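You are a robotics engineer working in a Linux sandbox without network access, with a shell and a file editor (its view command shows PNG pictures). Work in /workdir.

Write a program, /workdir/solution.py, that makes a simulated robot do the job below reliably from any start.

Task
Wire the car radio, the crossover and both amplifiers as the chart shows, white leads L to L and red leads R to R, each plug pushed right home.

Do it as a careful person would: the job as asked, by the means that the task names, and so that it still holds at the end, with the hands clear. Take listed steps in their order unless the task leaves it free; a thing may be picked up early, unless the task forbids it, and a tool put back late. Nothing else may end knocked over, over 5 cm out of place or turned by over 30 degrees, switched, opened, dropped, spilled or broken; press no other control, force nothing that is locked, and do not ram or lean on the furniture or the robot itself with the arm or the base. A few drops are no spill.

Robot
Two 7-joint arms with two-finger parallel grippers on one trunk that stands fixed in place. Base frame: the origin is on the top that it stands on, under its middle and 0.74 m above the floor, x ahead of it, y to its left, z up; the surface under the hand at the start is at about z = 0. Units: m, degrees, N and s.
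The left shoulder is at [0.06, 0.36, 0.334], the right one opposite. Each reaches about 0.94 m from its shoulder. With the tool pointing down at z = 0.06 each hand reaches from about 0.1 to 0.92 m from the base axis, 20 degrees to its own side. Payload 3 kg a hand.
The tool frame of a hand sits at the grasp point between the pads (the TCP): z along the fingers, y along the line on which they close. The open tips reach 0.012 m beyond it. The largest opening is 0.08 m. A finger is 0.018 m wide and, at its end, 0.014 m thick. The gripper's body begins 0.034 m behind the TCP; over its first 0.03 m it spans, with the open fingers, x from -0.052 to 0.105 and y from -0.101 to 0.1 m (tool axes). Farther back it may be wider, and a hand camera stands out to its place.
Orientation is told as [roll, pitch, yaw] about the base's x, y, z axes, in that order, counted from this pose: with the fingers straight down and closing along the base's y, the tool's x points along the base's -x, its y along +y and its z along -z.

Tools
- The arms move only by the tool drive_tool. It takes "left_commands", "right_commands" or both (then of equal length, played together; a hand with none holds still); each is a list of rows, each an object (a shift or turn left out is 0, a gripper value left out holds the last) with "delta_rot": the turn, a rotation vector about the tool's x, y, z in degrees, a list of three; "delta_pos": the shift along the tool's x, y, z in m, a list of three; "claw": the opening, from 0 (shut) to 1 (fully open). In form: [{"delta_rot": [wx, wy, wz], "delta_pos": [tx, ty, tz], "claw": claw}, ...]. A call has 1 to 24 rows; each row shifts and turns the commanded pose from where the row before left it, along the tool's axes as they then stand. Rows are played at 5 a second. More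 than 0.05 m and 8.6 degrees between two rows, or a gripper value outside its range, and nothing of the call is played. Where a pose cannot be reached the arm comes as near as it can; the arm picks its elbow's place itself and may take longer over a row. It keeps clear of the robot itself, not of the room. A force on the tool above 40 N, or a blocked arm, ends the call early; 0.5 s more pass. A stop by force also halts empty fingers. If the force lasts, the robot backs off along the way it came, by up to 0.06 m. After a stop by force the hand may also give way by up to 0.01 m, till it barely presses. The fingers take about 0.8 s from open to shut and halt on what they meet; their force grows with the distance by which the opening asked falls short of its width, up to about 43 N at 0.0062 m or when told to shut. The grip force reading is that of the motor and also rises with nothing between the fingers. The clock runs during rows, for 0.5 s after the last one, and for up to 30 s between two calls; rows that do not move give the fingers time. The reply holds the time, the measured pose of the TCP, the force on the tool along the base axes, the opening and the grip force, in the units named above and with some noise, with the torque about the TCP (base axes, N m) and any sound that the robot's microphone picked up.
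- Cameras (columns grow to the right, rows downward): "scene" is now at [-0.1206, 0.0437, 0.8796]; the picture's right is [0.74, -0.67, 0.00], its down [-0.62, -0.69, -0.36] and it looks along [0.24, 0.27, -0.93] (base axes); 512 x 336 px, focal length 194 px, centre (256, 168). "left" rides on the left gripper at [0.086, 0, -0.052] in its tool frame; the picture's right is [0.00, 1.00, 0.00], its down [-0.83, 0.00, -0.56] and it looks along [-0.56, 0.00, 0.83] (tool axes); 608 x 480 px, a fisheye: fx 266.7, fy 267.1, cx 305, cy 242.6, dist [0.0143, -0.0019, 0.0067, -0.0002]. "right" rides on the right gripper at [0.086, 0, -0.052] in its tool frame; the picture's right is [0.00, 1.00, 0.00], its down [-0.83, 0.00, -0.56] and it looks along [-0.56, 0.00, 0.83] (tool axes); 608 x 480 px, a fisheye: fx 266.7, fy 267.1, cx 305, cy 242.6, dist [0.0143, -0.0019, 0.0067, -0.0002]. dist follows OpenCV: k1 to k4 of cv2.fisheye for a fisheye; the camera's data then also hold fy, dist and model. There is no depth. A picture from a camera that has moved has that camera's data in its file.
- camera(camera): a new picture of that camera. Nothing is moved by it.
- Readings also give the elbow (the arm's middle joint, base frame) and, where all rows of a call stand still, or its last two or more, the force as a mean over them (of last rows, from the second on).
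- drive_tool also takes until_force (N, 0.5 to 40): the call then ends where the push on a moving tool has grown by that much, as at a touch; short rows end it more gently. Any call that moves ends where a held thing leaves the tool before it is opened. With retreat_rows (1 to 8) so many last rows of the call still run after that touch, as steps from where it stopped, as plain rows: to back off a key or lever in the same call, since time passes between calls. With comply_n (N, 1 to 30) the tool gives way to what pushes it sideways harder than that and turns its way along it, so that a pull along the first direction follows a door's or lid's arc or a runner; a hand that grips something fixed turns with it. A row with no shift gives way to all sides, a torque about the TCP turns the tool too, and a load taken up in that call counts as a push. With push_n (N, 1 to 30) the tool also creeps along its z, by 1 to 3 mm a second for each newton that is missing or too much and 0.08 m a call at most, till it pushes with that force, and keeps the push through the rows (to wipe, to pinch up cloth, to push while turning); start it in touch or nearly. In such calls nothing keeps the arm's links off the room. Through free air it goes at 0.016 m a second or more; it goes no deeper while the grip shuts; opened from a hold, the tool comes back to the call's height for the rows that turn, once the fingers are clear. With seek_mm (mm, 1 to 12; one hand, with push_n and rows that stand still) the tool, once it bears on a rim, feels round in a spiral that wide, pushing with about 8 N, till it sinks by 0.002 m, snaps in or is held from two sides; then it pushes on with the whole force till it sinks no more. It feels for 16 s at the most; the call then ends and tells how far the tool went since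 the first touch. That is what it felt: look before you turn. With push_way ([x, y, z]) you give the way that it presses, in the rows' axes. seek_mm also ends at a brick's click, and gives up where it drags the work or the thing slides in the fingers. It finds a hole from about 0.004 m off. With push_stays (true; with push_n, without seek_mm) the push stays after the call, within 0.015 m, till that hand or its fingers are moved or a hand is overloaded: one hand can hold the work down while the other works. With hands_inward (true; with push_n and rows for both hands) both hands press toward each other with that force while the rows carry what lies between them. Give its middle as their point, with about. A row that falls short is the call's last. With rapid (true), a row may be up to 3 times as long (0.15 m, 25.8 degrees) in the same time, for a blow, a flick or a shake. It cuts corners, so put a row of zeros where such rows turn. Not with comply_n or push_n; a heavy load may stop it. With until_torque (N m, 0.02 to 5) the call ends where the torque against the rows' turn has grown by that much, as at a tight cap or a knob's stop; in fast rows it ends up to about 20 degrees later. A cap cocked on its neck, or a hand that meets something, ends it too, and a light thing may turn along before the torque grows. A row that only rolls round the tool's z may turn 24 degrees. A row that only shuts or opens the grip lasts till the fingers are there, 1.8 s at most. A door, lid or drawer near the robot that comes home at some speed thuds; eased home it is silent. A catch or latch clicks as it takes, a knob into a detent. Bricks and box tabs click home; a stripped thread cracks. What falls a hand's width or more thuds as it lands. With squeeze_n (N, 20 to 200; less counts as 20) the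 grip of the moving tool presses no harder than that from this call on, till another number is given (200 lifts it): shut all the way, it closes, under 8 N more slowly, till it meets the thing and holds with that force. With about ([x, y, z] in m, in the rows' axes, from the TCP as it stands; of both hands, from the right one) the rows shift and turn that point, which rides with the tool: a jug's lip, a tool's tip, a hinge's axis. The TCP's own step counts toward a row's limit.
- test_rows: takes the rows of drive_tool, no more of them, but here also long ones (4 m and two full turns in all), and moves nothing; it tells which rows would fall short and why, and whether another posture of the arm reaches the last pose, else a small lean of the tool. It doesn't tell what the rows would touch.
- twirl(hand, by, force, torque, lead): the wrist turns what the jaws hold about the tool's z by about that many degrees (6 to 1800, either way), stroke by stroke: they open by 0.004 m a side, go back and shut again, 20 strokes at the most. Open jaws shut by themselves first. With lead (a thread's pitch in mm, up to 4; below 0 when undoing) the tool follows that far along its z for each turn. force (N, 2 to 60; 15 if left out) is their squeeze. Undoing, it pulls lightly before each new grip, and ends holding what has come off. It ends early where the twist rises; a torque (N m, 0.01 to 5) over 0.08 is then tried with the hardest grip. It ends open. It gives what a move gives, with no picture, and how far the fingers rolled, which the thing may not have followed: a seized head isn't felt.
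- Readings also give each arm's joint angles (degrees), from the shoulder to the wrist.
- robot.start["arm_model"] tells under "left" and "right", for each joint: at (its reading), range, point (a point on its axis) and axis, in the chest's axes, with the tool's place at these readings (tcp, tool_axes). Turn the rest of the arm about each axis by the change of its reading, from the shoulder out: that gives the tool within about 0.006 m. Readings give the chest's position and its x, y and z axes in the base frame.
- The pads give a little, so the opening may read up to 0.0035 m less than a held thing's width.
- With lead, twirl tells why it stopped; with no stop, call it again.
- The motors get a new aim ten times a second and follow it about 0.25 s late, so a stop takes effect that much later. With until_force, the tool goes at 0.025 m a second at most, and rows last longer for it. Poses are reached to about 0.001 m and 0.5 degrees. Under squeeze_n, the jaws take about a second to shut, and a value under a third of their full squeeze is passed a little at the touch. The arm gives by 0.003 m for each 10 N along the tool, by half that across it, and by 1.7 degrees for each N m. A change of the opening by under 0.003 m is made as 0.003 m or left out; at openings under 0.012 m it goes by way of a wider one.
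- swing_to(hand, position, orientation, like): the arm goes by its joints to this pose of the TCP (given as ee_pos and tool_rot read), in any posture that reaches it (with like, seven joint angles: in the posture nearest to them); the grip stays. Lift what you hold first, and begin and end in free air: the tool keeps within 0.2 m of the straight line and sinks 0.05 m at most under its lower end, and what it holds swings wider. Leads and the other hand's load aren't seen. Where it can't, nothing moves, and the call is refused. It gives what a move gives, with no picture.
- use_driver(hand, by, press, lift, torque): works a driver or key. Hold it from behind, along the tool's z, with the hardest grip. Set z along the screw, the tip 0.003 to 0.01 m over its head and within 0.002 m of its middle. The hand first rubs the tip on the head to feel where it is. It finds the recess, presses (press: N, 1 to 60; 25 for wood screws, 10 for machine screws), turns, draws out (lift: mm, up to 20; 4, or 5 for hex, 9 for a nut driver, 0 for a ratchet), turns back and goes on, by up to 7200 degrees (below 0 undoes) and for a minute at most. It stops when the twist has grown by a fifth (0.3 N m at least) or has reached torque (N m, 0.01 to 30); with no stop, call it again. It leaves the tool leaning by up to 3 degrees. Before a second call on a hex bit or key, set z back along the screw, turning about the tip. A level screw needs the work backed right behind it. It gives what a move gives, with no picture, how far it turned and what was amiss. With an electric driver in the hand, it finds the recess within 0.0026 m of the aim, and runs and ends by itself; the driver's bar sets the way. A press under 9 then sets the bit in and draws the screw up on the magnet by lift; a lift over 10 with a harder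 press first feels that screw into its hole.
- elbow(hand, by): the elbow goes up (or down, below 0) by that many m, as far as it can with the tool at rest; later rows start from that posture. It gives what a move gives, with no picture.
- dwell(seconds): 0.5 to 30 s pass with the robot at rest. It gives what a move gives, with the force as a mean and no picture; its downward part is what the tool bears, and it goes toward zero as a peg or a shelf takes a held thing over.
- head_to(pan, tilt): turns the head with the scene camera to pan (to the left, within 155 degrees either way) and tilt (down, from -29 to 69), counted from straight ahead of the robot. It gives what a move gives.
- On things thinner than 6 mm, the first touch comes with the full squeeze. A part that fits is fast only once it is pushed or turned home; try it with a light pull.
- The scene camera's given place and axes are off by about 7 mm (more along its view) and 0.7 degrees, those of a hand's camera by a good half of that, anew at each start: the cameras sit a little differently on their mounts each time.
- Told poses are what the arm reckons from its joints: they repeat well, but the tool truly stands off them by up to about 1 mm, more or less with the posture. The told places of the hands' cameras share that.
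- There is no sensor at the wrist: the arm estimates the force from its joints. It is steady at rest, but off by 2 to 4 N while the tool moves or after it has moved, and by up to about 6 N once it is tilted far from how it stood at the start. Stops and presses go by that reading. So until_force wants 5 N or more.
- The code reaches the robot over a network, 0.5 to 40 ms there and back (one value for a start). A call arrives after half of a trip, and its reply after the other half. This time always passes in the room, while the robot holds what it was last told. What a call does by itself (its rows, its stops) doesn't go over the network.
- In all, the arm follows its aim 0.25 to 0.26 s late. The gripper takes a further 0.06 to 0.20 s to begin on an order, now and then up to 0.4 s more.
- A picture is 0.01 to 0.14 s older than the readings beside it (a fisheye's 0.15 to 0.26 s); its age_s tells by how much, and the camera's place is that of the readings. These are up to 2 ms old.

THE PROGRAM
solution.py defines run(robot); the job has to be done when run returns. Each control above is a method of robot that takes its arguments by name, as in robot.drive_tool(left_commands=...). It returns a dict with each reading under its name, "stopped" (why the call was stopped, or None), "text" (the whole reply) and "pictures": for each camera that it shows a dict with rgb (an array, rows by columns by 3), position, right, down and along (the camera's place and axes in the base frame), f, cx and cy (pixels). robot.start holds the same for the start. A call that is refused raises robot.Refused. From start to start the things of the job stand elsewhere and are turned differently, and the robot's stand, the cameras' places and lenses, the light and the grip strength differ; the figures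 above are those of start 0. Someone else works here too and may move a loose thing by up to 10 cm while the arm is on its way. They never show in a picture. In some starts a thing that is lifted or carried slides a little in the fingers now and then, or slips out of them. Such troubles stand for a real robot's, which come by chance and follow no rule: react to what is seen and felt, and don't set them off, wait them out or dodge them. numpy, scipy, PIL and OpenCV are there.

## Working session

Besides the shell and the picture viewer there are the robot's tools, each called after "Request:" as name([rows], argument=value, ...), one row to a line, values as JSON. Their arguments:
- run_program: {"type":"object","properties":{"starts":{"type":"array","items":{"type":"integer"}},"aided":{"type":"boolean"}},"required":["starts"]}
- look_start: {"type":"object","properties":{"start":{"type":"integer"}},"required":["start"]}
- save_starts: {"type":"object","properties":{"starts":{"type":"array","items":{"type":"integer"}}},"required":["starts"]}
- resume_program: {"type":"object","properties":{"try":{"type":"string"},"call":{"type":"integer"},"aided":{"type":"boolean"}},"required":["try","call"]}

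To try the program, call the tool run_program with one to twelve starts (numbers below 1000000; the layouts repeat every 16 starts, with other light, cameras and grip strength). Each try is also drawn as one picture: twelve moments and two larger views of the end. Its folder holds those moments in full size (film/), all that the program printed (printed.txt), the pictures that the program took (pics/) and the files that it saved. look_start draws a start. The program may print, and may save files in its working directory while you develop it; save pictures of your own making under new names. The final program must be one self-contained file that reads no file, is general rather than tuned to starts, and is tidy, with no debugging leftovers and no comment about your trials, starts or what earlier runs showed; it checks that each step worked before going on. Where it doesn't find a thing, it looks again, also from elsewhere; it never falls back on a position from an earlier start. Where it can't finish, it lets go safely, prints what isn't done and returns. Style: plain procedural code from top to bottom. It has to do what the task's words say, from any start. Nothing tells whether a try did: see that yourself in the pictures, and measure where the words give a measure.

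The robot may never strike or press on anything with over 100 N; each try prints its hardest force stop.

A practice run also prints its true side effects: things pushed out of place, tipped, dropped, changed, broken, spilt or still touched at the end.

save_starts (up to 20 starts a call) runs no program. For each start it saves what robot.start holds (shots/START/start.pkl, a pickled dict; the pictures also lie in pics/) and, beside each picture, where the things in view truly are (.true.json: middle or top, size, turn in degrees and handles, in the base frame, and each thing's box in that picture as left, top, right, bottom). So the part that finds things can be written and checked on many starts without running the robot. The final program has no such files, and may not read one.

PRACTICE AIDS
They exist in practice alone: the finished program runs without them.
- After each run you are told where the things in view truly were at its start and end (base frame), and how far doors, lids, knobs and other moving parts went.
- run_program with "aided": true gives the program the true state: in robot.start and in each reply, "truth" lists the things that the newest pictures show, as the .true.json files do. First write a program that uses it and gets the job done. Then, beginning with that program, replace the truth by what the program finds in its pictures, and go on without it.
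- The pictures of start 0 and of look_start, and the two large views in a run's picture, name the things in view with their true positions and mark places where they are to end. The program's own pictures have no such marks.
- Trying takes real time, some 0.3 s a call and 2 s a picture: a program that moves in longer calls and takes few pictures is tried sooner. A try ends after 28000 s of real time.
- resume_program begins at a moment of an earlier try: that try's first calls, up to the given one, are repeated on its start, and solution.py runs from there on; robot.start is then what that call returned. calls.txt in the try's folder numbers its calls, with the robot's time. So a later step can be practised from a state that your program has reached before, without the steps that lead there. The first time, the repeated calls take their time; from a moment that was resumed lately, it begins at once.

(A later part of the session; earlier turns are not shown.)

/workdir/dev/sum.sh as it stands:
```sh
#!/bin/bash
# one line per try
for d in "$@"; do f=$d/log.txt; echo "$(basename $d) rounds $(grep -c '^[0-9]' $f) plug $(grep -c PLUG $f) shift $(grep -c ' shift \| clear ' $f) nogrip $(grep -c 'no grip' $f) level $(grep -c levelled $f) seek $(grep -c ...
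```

Request:
run_program(starts=[58,60,61,63,62,55,52,59])

```text
start 58: the program ran to its end; ended at 1292 s after 772 calls; force stops 0; side effects: none; picture: runs/034_start58/film.png
truly, at the start (base frame, m): white audio lead middle [0.239, 0.286, 0.003]; white plug middle [0.208, 0.159, 0.006], turned -15.0 degrees; white plug middle [0.252, 0.156, 0.006], turned -16.0 degrees; red audio lead middle [0.367, 0.263, 0.003]; red plug middle [0.346, 0.134, 0.006], turned -167.0 degrees; red plug middle [0.39, 0.134, 0.006], turned -12.0 degrees; white audio lead middle [0.303, 0.092, 0.003]; white plug middle [0.304, -0.04, 0.006], turned 8.0 degrees; white plug middle [0.347, -0.029, 0.006], turned 7.0 degrees; red audio lead middle [0.147, 0.125, 0.003]; white audio lead middle [0.287, -0.253, 0.003]; white plug middle [0.261, -0.128, 0.006], turned -170.0 degrees; white plug middle [0.305, -0.121, 0.006], turned 2.0 degrees; red audio lead middle [0.277, -0.381, 0.004]; red plug middle [0.301, -0.249, 0.006], turned 166.0 degrees; red plug middle [0.342, -0.272, 0.006], turned -25.0 degrees
truly, at the end (base frame, m): white audio lead middle [0.262, 0.256, 0.015]; white plug middle [0.386, 0.175, 0.032], turned 57.0 degrees; white plug middle [0.385, 0.332, 0.032], turned -59.0 degrees; red audio lead middle [0.263, 0.212, 0.013]; red plug middle [0.386, 0.138, 0.032], turned -97.0 degrees; red plug middle [0.386, 0.296, 0.032], turned -80.0 degrees; white audio lead middle [0.27, -0.015, 0.012]; white plug middle [0.386, -0.128, 0.032], turned -66.0 degrees; white plug middle [0.386, 0.092, 0.032], turned 44.0 degrees; red audio lead middle [0.316, -0.076, 0.022]; red plug middle [0.386, 0.056, 0.032], turned 90.0 degrees; red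 plug middle [0.386, -0.164, 0.032], turned 90.0 degrees; white audio lead middle [0.31, -0.155, 0.017]; white plug middle [0.386, 0.009, 0.032], turned -87.0 degrees; white plug middle [0.386, -0.318, 0.032], turned -92.0 degrees; red audio lead middle [0.297, -0.184, 0.016]
All six leads are wired and every plug is home.

start 60: the program ran to its end; ended at 1812 s after 1040 calls; force stops 0; side effects: none; picture: runs/034_start60/film.png
truly, at the start (base frame, m): white audio lead middle [0.244, 0.485, 0.004]; white plug middle [0.185, 0.366, 0.006], turned 159.0 degrees; white plug middle [0.226, 0.358, 0.006], turned 166.0 degrees; red audio lead middle [0.279, 0.496, 0.004]; red plug middle [0.275, 0.369, 0.006], turned 178.0 degrees; red plug middle [0.319, 0.367, 0.006], turned 2.0 degrees; white audio lead middle [0.439, 0.209, 0.045]; white plug middle [0.352, 0.145, 0.006], turned 145.0 degrees; white plug middle [0.386, 0.118, 0.006], turned -52.0 degrees; red audio lead middle [0.199, 0.223, 0.003]; red plug middle [0.134, 0.109, 0.006], turned 173.0 degrees; red plug middle [0.176, 0.094, 0.006], turned -32.0 degrees; white audio lead middle [0.1, -0.09, 0.003]; white plug middle [0.104, 0.04, 0.006], turned -25.0 degrees; white plug middle [0.147, 0.031, 0.006], turned -25.0 degrees; red audio lead middle [0.324, -0.207, 0.003]
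truly, at the end (base frame, m): white audio lead middle [0.308, 0.456, 0.036]; white plug middle [0.386, 0.374, 0.032], turned 89.0 degrees; white plug middle [0.386, 0.532, 0.032], turned 91.0 degrees; red audio lead middle [0.353, 0.37, 0.033]; red plug middle [0.386, 0.338, 0.032], turned 93.0 degrees; red plug middle [0.386, 0.496, 0.032], turned -90.0 degrees; white audio lead middle [0.304, 0.151, 0.021]; white plug middle [0.386, 0.072, 0.032], turned -87.0 degrees; white plug middle [0.386, 0.292, 0.032], turned -90.0 degrees; red audio lead middle [0.33, 0.165, 0.018]; red plug middle [0.386, 0.036, 0.032], turned -92.0 degrees; red plug middle [0.386, 0.256, 0.032], turned -92.0 degrees; white audio lead middle [0.319, 0.045, 0.032]; white plug middle [0.386, 0.21, 0.032], turned -90.0 degrees; white plug middle [0.386, -0.118, 0.032], turned 90.0 degrees; red audio lead middle [0.31, 0.028, 0.022]
All six leads are wired and every plug is home.

start 61: the program ran to its end; ended at 1473 s after 824 calls; force stops 0; side effects: none; picture: runs/034_start61/film.png
truly, at the start (base frame, m): white audio lead middle [0.241, 0.505, 0.004]; white plug middle [0.167, 0.399, 0.006], turned -20.0 degrees; white plug middle [0.205, 0.377, 0.006], turned -27.0 degrees; red audio lead middle [0.259, 0.565, 0.005]; red plug middle [0.277, 0.435, 0.006], turned 27.0 degrees; red plug middle [0.32, 0.449, 0.006], turned 14.0 degrees; white audio lead middle [0.258, 0.256, 0.005]; white plug middle [0.29, 0.131, 0.006], turned 27.0 degrees; white plug middle [0.332, 0.147, 0.006], turned 24.0 degrees; red audio lead middle [0.258, 0.2, 0.003]; red plug middle [0.197, 0.084, 0.006], turned -45.0 degrees; red plug middle [0.238, 0.07, 0.006],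 turned -23.0 degrees; white audio lead middle [0.147, -0.103, 0.003]; white plug middle [0.138, 0.028, 0.006], turned 0.0 degrees; red audio lead middle [0.357, -0.113, 0.003]; red plug middle [0.343, 0.016, 0.006], turned 179.0 degrees
truly, at the end (base frame, m): white audio lead middle [0.275, 0.448, 0.018]; white plug middle [0.386, 0.374, 0.032], turned -97.0 degrees; white plug middle [0.386, 0.532, 0.032], turned -91.0 degrees; red audio lead middle [0.275, 0.418, 0.019]; red plug middle [0.386, 0.339, 0.032], turned -93.0 degrees; red plug middle [0.386, 0.496, 0.032], turned -91.0 degrees; white audio lead middle [0.318, 0.216, 0.024]; white plug middle [0.386, 0.072, 0.032], turned 86.0 degrees; white plug middle [0.386, 0.292, 0.032], turned -84.0 degrees; red audio lead middle [0.27, 0.146, 0.014]; red plug middle [0.386, 0.036, 0.032], turned 87.0 degrees; red plug middle [0.386, 0.256, 0.032], turned -89.0 degrees; white audio lead middle [0.294, 0.044, 0.019]; white plug middle [0.386, 0.21, 0.032], turned 91.0 degrees; white plug middle [0.386, -0.118, 0.032], turned -93.0 degrees; red audio lead middle [0.293, 0.01, 0.017]
All six leads are wired and every plug is home.

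start 63: the program ran to its end; ended at 2108 s after 1179 calls; force stops 2, the hardest at 40 N; side effects: none; picture: runs/034_start63/film.png
truly, at the start (base frame, m): white audio lead middle [0.176, 0.542, 0.003]; white plug middle [0.219, 0.418, 0.006], turned 18.0 degrees; white plug middle [0.258, 0.44, 0.006], turned 17.0 degrees; red audio lead middle [0.378, 0.557, 0.003]; red plug middle [0.335, 0.447, 0.006], turned 155.0 degrees; red plug middle [0.372, 0.423, 0.006], turned -38.0 degrees; white audio lead middle [0.344, 0.326, 0.004]; white plug middle [0.342, 0.196, 0.006], turned 119.0 degrees; white plug middle [0.387, 0.202, 0.006], turned -13.0 degrees; red audio lead middle [0.334, 0.176, 0.003]; red plug middle [0.319, 0.046, 0.006], turned -160.0 degrees; red plug middle [0.362, 0.048, 0.006], turned -14.0 degrees; white audio lead middle [0.139, -0.114, 0.003]; white plug middle [0.224, -0.015, 0.006], turned -44.0 degrees; red audio lead middle [0.262, -0.168, 0.003]; red plug middle [0.314, -0.048, 0.006], turned 149.0 degrees
truly, at the end (base frame, m): white audio lead middle [0.271, 0.427, 0.021]; white plug middle [0.386, 0.532, 0.032], turned -90.0 degrees; white plug middle [0.386, 0.374, 0.032], turned -93.0 degrees; red audio lead middle [0.28, 0.434, 0.032]; red plug middle [0.386, 0.496, 0.032], turned 91.0 degrees; red plug middle [0.386, 0.338, 0.032], turned -91.0 degrees; white audio lead middle [0.289, 0.183, 0.019]; white plug middle [0.386, 0.292, 0.032], turned 91.0 degrees; white plug middle [0.386, 0.073, 0.032], turned -91.0 degrees; red audio lead middle [0.282, 0.145, 0.014]; red plug middle [0.386, 0.036, 0.032], turned -73.0 degrees; red plug middle [0.386, 0.256, 0.032], turned -83.0 degrees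; white audio lead middle [0.297, 0.04, 0.023]; white plug middle [0.386, -0.118, 0.032], turned 90.0 degrees; white plug middle [0.386, 0.21, 0.032], turned 84.0 degrees; red audio lead middle [0.294, 0.011, 0.018]
All six leads are wired and every plug is home.

start 62: the program ran to its end; ended at 1513 s after 862 calls; force stops 0; side effects: none; picture: runs/034_start62/film.png
truly, at the start (base frame, m): white audio lead middle [0.186, 0.466, 0.003]; white plug middle [0.205, 0.336, 0.006], turned 7.0 degrees; white plug middle [0.247, 0.35, 0.006], turned 6.0 degrees; red audio lead middle [0.374, 0.475, 0.003]; red plug middle [0.337, 0.361, 0.006], turned 159.0 degrees; red plug middle [0.376, 0.341, 0.006], turned -32.0 degrees; white audio lead middle [0.329, 0.175, 0.003]; white plug middle [0.331, 0.044, 0.006], turned -1.0 degrees; white plug middle [0.374, 0.052, 0.006], turned -2.0 degrees; red audio lead middle [0.22, 0.187, 0.003]; red plug middle [0.188, 0.06, 0.006], turned -36.0 degrees; white audio lead middle [0.326, -0.076, 0.003]; white plug middle [0.236, 0.02, 0.006], turned 5.0 degrees; white plug middle [0.274, 0.043, 0.006], turned 23.0 degrees; red audio lead middle [0.309, -0.171, 0.004]; red plug middle [0.304, -0.041, 0.006], turned 165.0 degrees
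truly, at the end (base frame, m): white audio lead middle [0.263, 0.452, 0.015]; white plug middle [0.386, 0.374, 0.032], turned 88.0 degrees; white plug middle [0.386, 0.532, 0.032], turned 88.0 degrees; red audio lead middle [0.285, 0.43, 0.028]; red plug middle [0.386, 0.496, 0.032], turned -102.0 degrees; red plug middle [0.386, 0.338, 0.032], turned -94.0 degrees; white audio lead middle [0.272, 0.194, 0.013]; white plug middle [0.386, 0.072, 0.032], turned -63.0 degrees; white plug middle [0.386, 0.292, 0.032], turned -83.0 degrees; red audio lead middle [0.277, 0.143, 0.014]; red plug middle [0.386, 0.036, 0.032], turned -89.0 degrees; red plug middle [0.386, 0.256, 0.032], turned -93.0 degrees; white audio lead middle [0.343, 0.052, 0.024]; white plug middle [0.386, 0.21, 0.032], turned -91.0 degrees; white plug middle [0.386, -0.118, 0.032], turned -93.0 degrees; red audio lead middle [0.295, 0.011, 0.02]
All six leads are wired and every plug is home.

start 55: the program ran to its end; ended at 1964 s after 1031 calls; force stops 1, the hardest at 40 N; side effects: none; picture: runs/034_start55/film.png
truly, at the start (base frame, m): white audio lead middle [0.337, 0.587, 0.003]; white plug middle [0.305, 0.46, 0.006], turned -17.0 degrees; white plug middle [0.349, 0.456, 0.006], turned -22.0 degrees; red audio lead middle [0.359, 0.498, 0.004]; red plug middle [0.324, 0.375, 0.006], turned -165.0 degrees; red plug middle [0.367, 0.366, 0.006], turned -169.0 degrees; white audio lead middle [0.373, 0.175, 0.004]; white plug middle [0.344, 0.063, 0.006], turned 167.0 degrees; white plug middle [0.382, 0.042, 0.006], turned -30.0 degrees; red audio lead middle [0.263, 0.19, 0.003]; red plug middle [0.22, 0.066, 0.006], turned -177.0 degrees; red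 plug middle [0.263, 0.059, 0.006], turned -22.0 degrees; white audio lead middle [0.201, -0.085, 0.003]; white plug middle [0.16, 0.04, 0.006], turned 15.0 degrees; red audio lead middle [0.341, -0.182, 0.003]; red plug middle [0.334, -0.052, 0.006], turned 176.0 degrees
truly, at the end (base frame, m): white audio lead middle [0.281, 0.446, 0.026]; white plug middle [0.386, 0.532, 0.032], turned 91.0 degrees; white plug middle [0.386, 0.374, 0.032], turned -96.0 degrees; red audio lead middle [0.282, 0.414, 0.022]; red plug middle [0.386, 0.496, 0.032], turned 76.0 degrees; red plug middle [0.386, 0.338, 0.032], turned 91.0 degrees; white audio lead middle [0.319, 0.038, 0.017]; white plug middle [0.386, 0.21, 0.032], turned 90.0 degrees; white plug middle [0.386, -0.118, 0.032], turned 90.0 degrees; red audio lead middle [0.293, 0.012, 0.013]; red plug middle [0.386, -0.153, 0.032], turned -58.0 degrees; red plug middle [0.386, 0.174, 0.032], turned 81.0 degrees; white audio lead middle [0.296, 0.187, 0.026]; white plug middle [0.386, 0.292, 0.032], turned -90.0 degrees; white plug middle [0.386, 0.072, 0.032], turned 88.0 degrees; red audio lead middle [0.338, 0.172, 0.026]
All six leads are wired and every plug is home.

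start 52: the program ran to its end; ended at 1310 s after 777 calls; force stops 0; side effects: none; picture: runs/034_start52/film.png
truly, at the start (base frame, m): white audio lead middle [0.237, 0.475, 0.003]; white plug middle [0.209, 0.347, 0.006], turned 92.0 degrees; white plug middle [0.253, 0.345, 0.006], turned -17.0 degrees; red audio lead middle [0.343, 0.454, 0.003]; red plug middle [0.341, 0.323, 0.006], turned -159.0 degrees; red plug middle [0.385, 0.33, 0.006], turned -3.0 degrees; white audio lead middle [0.297, 0.183, 0.003]; white plug middle [0.282, 0.053, 0.006], turned -9.0 degrees; white plug middle [0.326, 0.056, 0.006], turned -9.0 degrees; red audio lead middle [0.218, 0.29, 0.003]; red plug middle [0.201, 0.16, 0.006], turned -161.0 degrees; red plug middle [0.245, 0.162, 0.006], turned -14.0 degrees; white audio lead middle [0.205, -0.124, 0.003]; red audio lead middle [0.226, -0.053, 0.003]; red plug middle [0.224, 0.058, 0.006], turned -67.0 degrees
truly, at the end (base frame, m): white audio lead middle [0.288, 0.471, 0.031]; white plug middle [0.386, 0.375, 0.032], turned 81.0 degrees; white plug middle [0.386, 0.532, 0.032], turned 90.0 degrees; red audio lead middle [0.263, 0.412, 0.015]; red plug middle [0.386, 0.338, 0.032], turned 86.0 degrees; red plug middle [0.386, 0.496, 0.032], turned 84.0 degrees; white audio lead middle [0.293, 0.05, 0.018]; white plug middle [0.386, 0.21, 0.032], turned -90.0 degrees; white plug middle [0.386, -0.118, 0.032], turned -95.0 degrees; red audio lead middle [0.271, 0.156, 0.014]; red plug middle [0.386, 0.036, 0.032], turned 82.0 degrees; red plug middle [0.386, 0.256, 0.032], turned -90.0 degrees; white audio lead middle [0.269, 0.18, 0.016]; white plug middle [0.386, 0.292, 0.032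], turned 91.0 degrees; white plug middle [0.386, 0.072, 0.032], turned 92.0 degrees; red audio lead middle [0.296, 0.007, 0.016]
All six leads are wired and every plug is home.

start 59: the program ran to its end; ended at 1467 s after 845 calls; force stops 0; side effects: none; picture: runs/034_start59/film.png
truly, at the start (base frame, m): white audio lead middle [0.105, 0.12, 0.003]; red audio lead middle [0.352, 0.263, 0.003]; red plug middle [0.286, 0.156, 0.006], turned 155.0 degrees; red plug middle [0.323, 0.132, 0.006], turned -37.0 degrees; white audio lead middle [0.216, 0.076, 0.003]; white plug middle [0.222, -0.055, 0.006], turned 1.0 degrees; white plug middle [0.265, -0.046, 0.006], turned 0.0 degrees; red audio lead middle [0.297, 0.054, 0.003]; red plug middle [0.304, -0.065, 0.006], turned 179.0 degrees; red plug middle [0.347, -0.07, 0.006], turned -13.0 degrees; white audio lead middle [0.322, -0.311, 0.007]; white plug middle [0.263, -0.196, 0.006], turned 14.0 degrees; white plug middle [0.305, -0.182, 0.006], turned 17.0 degrees; red audio lead middle [0.283, -0.403, 0.003]; red plug middle [0.313, -0.276, 0.006], turned 159.0 degrees; red plug middle [0.354, -0.293, 0.006], turned -32.0 degrees
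truly, at the end (base frame, m): white audio lead middle [0.264, 0.19, 0.02]; white plug middle [0.386, 0.124, 0.032], turned -90.0 degrees; white plug middle [0.385, 0.282, 0.032], turned -89.0 degrees; red audio lead middle [0.266, 0.174, 0.028]; red plug middle [0.386, 0.088, 0.032], turned 90.0 degrees; red plug middle [0.386, 0.246, 0.032], turned -42.0 degrees; white audio lead middle [0.342, -0.207, 0.028]; white plug middle [0.385, -0.041, 0.031], turned -82.0 degrees; white plug middle [0.386, -0.368, 0.033], turned 89.0 degrees; red audio lead middle [0.27, -0.115, 0.016]; red plug middle [0.386, -0.214, 0.032], turned -77.0 degrees; red plug middle [0.386, 0.006, 0.032], turned -88.0 degrees; white audio lead middle [0.268, -0.071, 0.016]; white plug middle [0.386, 0.042, 0.032], turned -106.0 degrees; white plug middle [0.386, -0.178, 0.032], turned -96.0 degrees; red audio lead middle [0.294, -0.239, 0.016]
All six leads are wired and every plug is home.
```

```bash
cd /workdir; ls runs | tail -20; dev/sum.sh runs/034_* 2>&1 | cut -c1-220 | head -150; tail -5 tmp/memlog.txt; wc -l src/*.py
```

```text
031_start40
031_start42
031_start46
032_start36
032_start38
032_start39
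032_start41
032_start42
032_start43
032_start44
032_start46
033_start39
034_start52
034_start55
034_start58
034_start59
034_start60
034_start61
034_start62
034_start63
034_start52 rounds 23 plug 12 shift 10 nogrip 0 level 1 seek 0 pop 0 thud 0 stop40 0 carry 0 shake 0 mend 0 arm 0 | All six leads are wired and every plug is home.
034_start55 rounds 34 plug 13 shift 20 nogrip 6 level 1 seek 0 pop 0 thud 0 stop40 1 carry 1 shake 0 mend 0 arm 0 | All six leads are wired and every plug is home.
034_start58 rounds 22 plug 12 shift 9 nogrip 1 level 3 seek 0 pop 0 thud 1 stop40 0 carry 1 shake 0 mend 0 arm 0 | All six leads are wired and every plug is home.
034_start59 rounds 26 plug 12 shift 15 nogrip 2 level 0 seek 0 pop 0 thud 0 stop40 0 carry 0 shake 0 mend 0 arm 0 | All six leads are wired and every plug is home.
034_start60 rounds 30 plug 15 shift 14 nogrip 3 level 4 seek 2 pop 1 thud 0 stop40 0 carry 1 shake 0 mend 0 arm 0 | All six leads are wired and every plug is home.
034_start61 rounds 23 plug 13 shift 9 nogrip 0 level 3 seek 2 pop 0 thud 0 stop40 0 carry 0 shake 0 mend 0 arm 0 | All six leads are wired and every plug is home.
034_start62 rounds 26 plug 15 shift 10 nogrip 1 level 2 seek 0 pop 0 thud 0 stop40 0 carry 0 shake 0 mend 0 arm 0 | All six leads are wired and every plug is home.
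034_start63 rounds 35 plug 15 shift 19 nogrip 3 level 5 seek 7 pop 0 thud 0 stop40 2 carry 0 shake 0 mend 0 arm 0 | All six leads are wired and every plug is home.
11:39:39 369 3614 
11:39:54 382 3602 
11:40:09 460 3524 
11:40:24 478 3506 
11:40:39 391 3593 
   68 src/10_head.py
  136 src/20_motion.py
   49 src/30_camera.py
  125 src/40_units.py
  367 src/50_leads.py
   93 src/60_looking.py
  375 src/70_planning.py
  385 src/80_acting.py
 1598 total
```

```bash
cd /workdir; cat src/10_head.py src/20_motion.py src/30_camera.py src/40_units.py
```

```text
"""Wire the car radio, the crossover and both amplifiers with the six audio leads.

The hand cameras are calibrated on the sockets. Then, again and again, the table is
surveyed, the leads are traced, and one plug is carried to its socket and pushed home.
A plug that cannot be taken where it lies is first drawn into the open.

Poses are [x, y, z, roll, pitch, yaw] and the spots of plugs and cords are [x, y, z, yaw],
in the base frame, in metres and degrees. A socket is (pair, colour).
"""
import itertools

import cv2
import numpy as np
from scipy.optimize import least_squares, minimize
from scipy.spatial.transform import Rotation

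HANDS = ("left", "right")
COLOURS = ("white", "red")

# The chart: which pair of sockets is joined to which. White is L, red is R.
CHART = (("low", "bass"), ("high", "treble"), ("radio", "in"))

# The units: depth, width and height, the mix of red, green and blue in which the top outshines the front,
# and the middle of each socket pair along the front.
UNITS = {
    "radio": {"size": (0.150, 0.172, 0.050), "tint": (1, 1, 1), "pairs": {"radio": 0.0}},
    "crossover": {"size": (0.100, 0.246, 0.050), "tint": (-1, 0, 1), "pairs": {"in": 0.082, "high": 0.0, "low": -0.082}},
    "treble": {"size": (0.130, 0.136, 0.050), "tint": (1, 0, 0), "pairs": {"treble": 0.0}},
    "bass": {"size": (0.160, 0.190, 0.056), "tint": (1, 0, 0), "pairs": {"bass": 0.0}},
}
SOCKET_SIDE = {"white": 0.018, "red": -0.018}
SOCKET_HEIGHT = 0.032
CROSSOVER_TO_WALL = 0.522
CROSSOVER_TO_EDGE = 0.69

# The leads. A plug's place is the middle of its body.
PLUG_RADIUS = 0.006
RADIUS = {"plug": PLUG_RADIUS, "cord": 0.002}
RAISED = 0.018
BODY_TO_TIP = 0.025
BODY_TO_MOUTH = 0.016
HOME_GAP = 0.0013
CORD_LENGTH = 0.435
CORD_STEP = 0.005
CORD_HEIGHTS = np.arange(0.002, 0.069, 0.003)

# What a traced cord costs at the most if it is plain, or if it is to be trusted, and what it costs if it is lost.
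PLAIN_CORD = 20.0
TRUSTED_CORD = 40.0
LOST_CORD = 80.0

# The robot.
SHOULDER = {"left": np.array([0.06, 0.36]), "right": np.array([0.06, -0.36])}
SHOULDER_HEIGHT = 0.334
HEAD_POST = np.array([-0.01, 0.0])
SIDE = {"left": 1, "right": -1}
OTHER = {"left": "right", "right": "left"}
FINGERS_DOWN = np.diag([-1.0, 1.0, -1.0])
OPENING = {"plug": 0.022, "cord": 0.016}
TABLE_CLEARANCE = {"plug": 0.0015, "cord": 0.0005}
HELD_WIDTH = {"plug": (0.009, 0.0125), "cord": (0.002, 0.0042)}
SET_DOWN_HEIGHT = {"plug": 0.021, "cord": 0.027}
HOVER_HEIGHT = 0.09
TUG_LIMIT = 15.0
MOST_ROUNDS = 90

# What the program knows so far; filled in by run().
S = {}

# ---------------------------------------------------------------- moving

def wrap(angle):
    return (angle + 180.0) % 360.0 - 180.0


def unit_vector(yaw):
    return np.stack([np.cos(np.radians(yaw)), np.sin(np.radians(yaw))], axis=-1)


def heading_of(vector):
    return np.degrees(np.arctan2(vector[..., 1], vector[..., 0]))


def axes_of(pose):
    return Rotation.from_euler("xyz", pose[..., 3:], degrees=True).as_matrix() @ FINGERS_DOWN


def wrist_middle(hand, place):
    """The yaw at which the last joint stands in the middle of its range."""
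    return heading_of(place[..., :2] - SHOULDER[hand]) - 45.0 * SIDE[hand]


def make_pose(hand, place, yaw=0.0, pitch=0.0, roll=0.0):
    """A pose whose yaw is counted the way round that the wrist can turn."""
    middle = wrist_middle(hand, np.asarray(place))
    return np.array([*place, roll, pitch, middle + wrap(yaw - middle)], float)


def listen(reply):
    """Note the sounds in a reply. A pop tells that some plug has come loose, so that none is sure any more."""
    S["heard"] += str(reply.get("heard") or "")
    if "pop" in str(reply.get("heard")):
        S["sure"].clear()
    return reply


def keep(reply):
    S["reply"] = listen(reply)
    return reply


def reading(hand, name):
    return S["reply"][f"{hand}_{name}"]


def pose_of(hand):
    roll, pitch, yaw = reading(hand, "tool_rot")
    return make_pose(hand, reading(hand, "ee_pos"), yaw, pitch, roll)


def raised(pose, height):
    return np.array([pose[0], pose[1], height, *pose[3:]])


def flange_of(poses):
    return poses[..., :3] - 0.21 * axes_of(poses)[..., 2]


def front_line():
    return min(unit[0] for unit in S["units"].values())


def wall_line():
    """The y of the wall on the left; it is not known before the units are found."""
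    return S["units"]["crossover"][1] + CROSSOVER_TO_WALL if S["units"] else np.inf


def edge_line():
    """The y of the table's edge on the right."""
    return S["units"]["crossover"][1] - CROSSOVER_TO_EDGE


def in_the_open(hand, pose):
    """The nearest pose at which the hand can turn freely, away from the fronts, the head's post, the arms' bases and the wall."""
    pose = np.array(pose, float)
    if pose[2] < 0.07:
        pose[0] = min(pose[0], front_line() - 0.047)
    lean = flange_of(pose)[:2] - pose[:2]
    for centre, radius in ((HEAD_POST, 0.19), (SHOULDER[OTHER[hand]] - lean, 0.21), (SHOULDER[hand] - lean, 0.306)):
        offset = pose[:2] - centre
        pose[:2] = centre + offset * max(1.0, radius / np.linalg.norm(offset))
    limit = wall_line() - 0.12 - max(lean[1], 0.0)
    if pose[1] > limit:
        pose[:2] = max(pose[0], centre[0] + np.sqrt(max(radius ** 2 - (limit - centre[1]) ** 2, 0.0))), limit
    return pose


def route(hand, start, goal):
    """Poses that lead from one pose to another through the open."""
    first, last = in_the_open(hand, start), in_the_open(hand, goal)
    count = int(np.linalg.norm(last[:2] - first[:2]) / 0.11) + 1
    return [in_the_open(hand, first + (last - first) * k / count) for k in range(count + 1)] + [goal]


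def rows_through(hand, poses, step, turn):
    """Rows that lead from where the hand stands through these poses."""
    rows, last = [], pose_of(hand)
    for goal in poses:
        change = goal - last
        count = int(np.ceil(max(np.linalg.norm(change[:3]) / step, np.abs(change[3:]).sum() / turn) - 1e-4))
        for k in range(count):
            before, after = axes_of(last + change * k / count), axes_of(last + change * (k + 1) / count)
            rows.append({"delta_pos": (before.T @ change[:3] / count).tolist(),
                         "delta_rot": Rotation.from_matrix(before.T @ after).as_rotvec(degrees=True).tolist()})
        last = goal
    return rows or [{}]


def drive(hand, rows, **options):
    """Play the rows; True if nothing stopped them."""
    for first in range(0, len(rows), 24):
        if keep(S["robot"].drive_tool(**{f"{hand}_commands": rows[first:first + 24]}, **options))["stopped"]:
            return False
    return True


def move(hand, poses, step=0.045, opening=None, **options):
    """Go through the poses; True if the hand arrived."""
    rows = rows_through(hand, poses, step, 8.3)
    if opening is not None:
        rows[0]["claw"] = opening / 0.08
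    unstopped = drive(hand, rows, **options)
    miss = pose_of(hand) - poses[-1]
    return unstopped and np.linalg.norm(miss[:3]) < 0.008 and np.abs(wrap(miss[3:])).max() < 3.0


def in_reach(hand, poses):
    """Ask the robot whether it can go through the poses from where it stands."""
    rows = rows_through(hand, poses, 0.25, 90.0)[:24]
    try:
        return "fall short" not in listen(S["robot"].test_rows(**{f"{hand}_commands": rows}))["text"]
    except S["robot"].Refused:
        return False


# ---------------------------------------------------------------- pictures

def remounted(picture, error):
    """The picture with its camera shifted and turned (in its own axes) by the mount's error."""
    axes = picture["told_axes"]
    return dict(picture, position=picture["told_position"] + axes @ error[:3],
                axes=axes @ Rotation.from_rotvec(error[3:]).as_matrix())


def prepared(raw, camera):
    picture = {"rgb": np.asarray(raw["rgb"])[..., :3], "camera": camera,
               "told_position": np.asarray(raw["position"], float),
               "told_axes": np.stack([raw["right"], raw["down"], raw["along"]], axis=1),
               "focal": np.array([raw["f"], raw.get("fy", raw["f"])]),
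               "centre": np.array([raw["cx"], raw["cy"]]),
               "dist": np.asarray(raw["dist"]) if raw.get("model") == "fisheye" else None}
    return remounted(picture, S["mount"][camera])


def photograph(hand):
    """A picture from a hand's camera, taken once the arm has come to rest."""
    keep(S["robot"].dwell(seconds=0.5))
    picture = prepared(listen(S["robot"].camera(camera=hand))["pictures"][hand], hand)
    picture["pose"] = pose_of(hand)
    return picture


def project(picture, points):
    local = (np.asarray(points) - picture["position"]) @ picture["axes"]
    if picture["dist"] is None:
        return picture["centre"] + picture["focal"] * local[..., :2] / np.maximum(local[..., 2:], 1e-6)
    radius = np.hypot(local[..., 0], local[..., 1]) + 1e-12
    angle = np.arctan2(radius, local[..., 2])
    bent = angle * np.polyval([*picture["dist"][::-1], 1.0], angle ** 2)
    return picture["centre"] + picture["focal"] * local[..., :2] * (bent / radius)[..., None]


def sample(picture, points):
    """The picture's colours at a grid of points in the room."""
    pixels = np.concatenate([np.float32(project(picture, part)) for part in np.array_split(points, 1 + points.size // 100000)])
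    return cv2.remap(picture["rgb"], pixels[..., 0], pixels[..., 1], cv2.INTER_CUBIC).astype(np.float32)


def level_grid(corner, shape, pitch, height):
    """Points of a level plane; rows run along x and columns along y."""
    xs, ys = (np.float32(start + pitch * np.arange(count)) for start, count in zip(corner, shape))
    return np.stack(np.broadcast_arrays(xs[:, None], ys, np.float32(height)), axis=-1)


# ---------------------------------------------------------------- the units and their sockets

def top_colour(unit, rgb):
    """Where the picture has the colour of this unit's top."""
    red, green, blue = np.moveaxis(cv2.GaussianBlur(rgb, (0, 0), 1.0) + 4.0, -1, 0)
    if unit == "crossover":
        return (blue > 1.2 * red) & (blue > 1.05 * green)
    if unit == "treble":
        return (red > 1.6 * green) & (blue > 0.65 * green)
    if unit == "bass":
        return (red > 1.02 * green) & (red < 1.6 * green) & (green > 1.3 * blue)
    return (red > 0.97 * green) & (red < 1.35 * green) & (blue > 0.75 * green) & (blue < 1.15 * green) & (green > 20)


def find_top(unit, pictures, corner, extent):
    """The middle of the unit's front edge, sought in a level window, or None."""
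    depth, width, height = UNITS[unit]["size"]
    pitch = 0.002
    grid = level_grid(corner, (int(extent[0] / pitch), int(extent[1] / pitch)), pitch, height)
    inner = (int(width / pitch) | 1, int(depth / pitch) | 1)
    outer = (inner[0] + 12, inner[1] + 12)
    best, place = 0.25, None
    for picture in pictures:
        mask = top_colour(unit, sample(picture, grid)).astype(np.float32)
        on, around = (cv2.boxFilter(mask, -1, size, normalize=False, borderType=cv2.BORDER_CONSTANT)
                      for size in (inner, outer))
        score = on / np.prod(inner) - 0.5 * (around - on) / (np.prod(outer) - np.prod(inner))
        slant = np.abs(grid[..., 1] - picture["position"][1]) / picture["position"][2]
        _, value, _, (column, row) = cv2.minMaxLoc(score / (1.0 + 0.5 * slant ** 2))
        if value > best:
            best, place = value, np.array([grid[row, column, 0] - depth / 2, grid[row, column, 1], 0.0])
    return place


def unit_of(socket):
    return next(unit for unit in UNITS if socket[0] in UNITS[unit]["pairs"])


def socket_place(socket, units=None):
    """The mouth of a socket, given as (pair, colour), and the yaw of a plug that stands in it."""
    pair, colour = socket
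    unit = unit_of(socket)
    x, y, yaw = (units or S["units"])[unit]
    side = (UNITS[unit]["pairs"][pair] + SOCKET_SIDE[colour]) * unit_vector(yaw + 90.0)
    return np.array([x + side[0], y + side[1], SOCKET_HEIGHT]), yaw


def ring_match(picture, place, yaw, colour, sideways, upward):
    """How well a ring matches round this place on a front: scores, and the points they belong to."""
    pitch, half = 0.0004, 30
    ups, sides = (np.arange(-half - int(reach / pitch), half + int(reach / pitch) + 1) * pitch
                  for reach in (upward, sideways))
    points = place + sides[None, :, None] * [*unit_vector(yaw + 90.0), 0.0] + ups[:, None, None] * [0.0, 0.0, 1.0]
    rgb = sample(picture, points)
    strength = rgb[..., 0] - rgb[..., 1] if colour == "red" else rgb.min(axis=-1)
    radius = np.hypot(*np.mgrid[-half:half + 1, -half:half + 1]) * pitch
    ring = cv2.GaussianBlur(((radius < 0.008) & (radius > 0.0025)).astype(np.float32), (0, 0), 1.3)
    return cv2.matchTemplate(strength, ring, cv2.TM_CCOEFF_NORMED), points[half:-half, half:-half]


def find_ring(picture, place, yaw, colour, search):
    """The middle of the socket's ring close to this place, or None."""
    match, points = ring_match(picture, place, yaw, colour, search, search)
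    _, value, _, (column, row) = cv2.minMaxLoc(match)
    if value < 0.78 or not (0 < row < match.shape[0] - 1 and 0 < column < match.shape[1] - 1):
        return None
    up, side = ((line[0] - line[2]) / (2 * (line[0] - 2 * line[1] + line[2]) - 1e-9)
                for line in (match[row - 1:row + 2, column], match[row, column - 1:column + 2]))
    return points[row, column] + up * (points[1, 0] - points[0, 0]) + side * (points[0, 1] - points[0, 0])


def front_shift(picture, sockets, search):
    """The level shift that lays a unit's sockets best onto the rings in the picture."""
    best, shift = -1.0, None
    for ahead in np.arange(-search, search + 0.001, 0.003):
        total = 0.0
        for socket in sockets:
            place, yaw = socket_place(socket)
            match, points = ring_match(picture, place + [ahead, 0, 0], yaw, socket[1], search, 0.0013)
            total = total + match.max(axis=0)
        if total.max() > best:
            best, shift = total.max(), points[len(points) // 2, total.argmax()] - place
    return shift


def ring_sightings(pictures, search):
    """Every ring that the pictures show from close by, with its pixel."""
    sightings = []
    for picture, unit in itertools.product(pictures, UNITS):
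        picture = remounted(picture, S["mount"][picture["camera"]])
        sockets = [socket for socket in itertools.product(UNITS[unit]["pairs"], COLOURS)
                   if np.linalg.norm(socket_place((socket[0], "red"))[0] - picture["position"]) < 0.28]
        shift = front_shift(picture, sockets, search) if sockets and search else 0.0
        for socket in sockets:
            place, yaw = socket_place(socket)
            ring = find_ring(picture, place + shift, yaw, socket[1], 0.005)
            if ring is not None:
                sightings.append((picture, socket, project(picture, ring)))
    return sightings


def adjust(sightings):
    """Fit the units' places and the hand cameras' mounts to the sighted rings."""
    rough = np.concatenate([S["units"][unit] for unit in UNITS])
    spread = np.array([0.02, 0.02, 1.5] * len(UNITS) + [0.004, 0.004, 0.006, 0.007, 0.007, 0.007] * 2)
    expected = np.concatenate([rough * np.tile([1, 1, 0], len(UNITS)), np.zeros(12)])

    def unpack(values):
        return dict(zip(UNITS, values[:-12].reshape(-1, 3))), dict(zip(HANDS, values[-12:].reshape(2, 6)))

    def misses(values):
        units, mounts = unpack(values)
        seen = [project(remounted(picture, mounts[picture["camera"]]), socket_place(socket, units)[0]) - pixel
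                for picture, socket, pixel in sightings]
        return np.concatenate([*seen, 0.4 * (values - expected) / spread])

    first = np.concatenate([rough, *(S["mount"][hand] for hand in HANDS)])
    fit = least_squares(misses, first, loss="soft_l1", f_scale=0.6, x_scale=spread, max_nfev=30)
    units, mounts = unpack(fit.x)
    S["units"].update(units)
    S["mount"].update(mounts)
    errors = np.linalg.norm(fit.fun[:2 * len(sightings)].reshape(-1, 2), axis=1)
    return [sighting for sighting, error in zip(sightings, errors) if error < 1.5]
```

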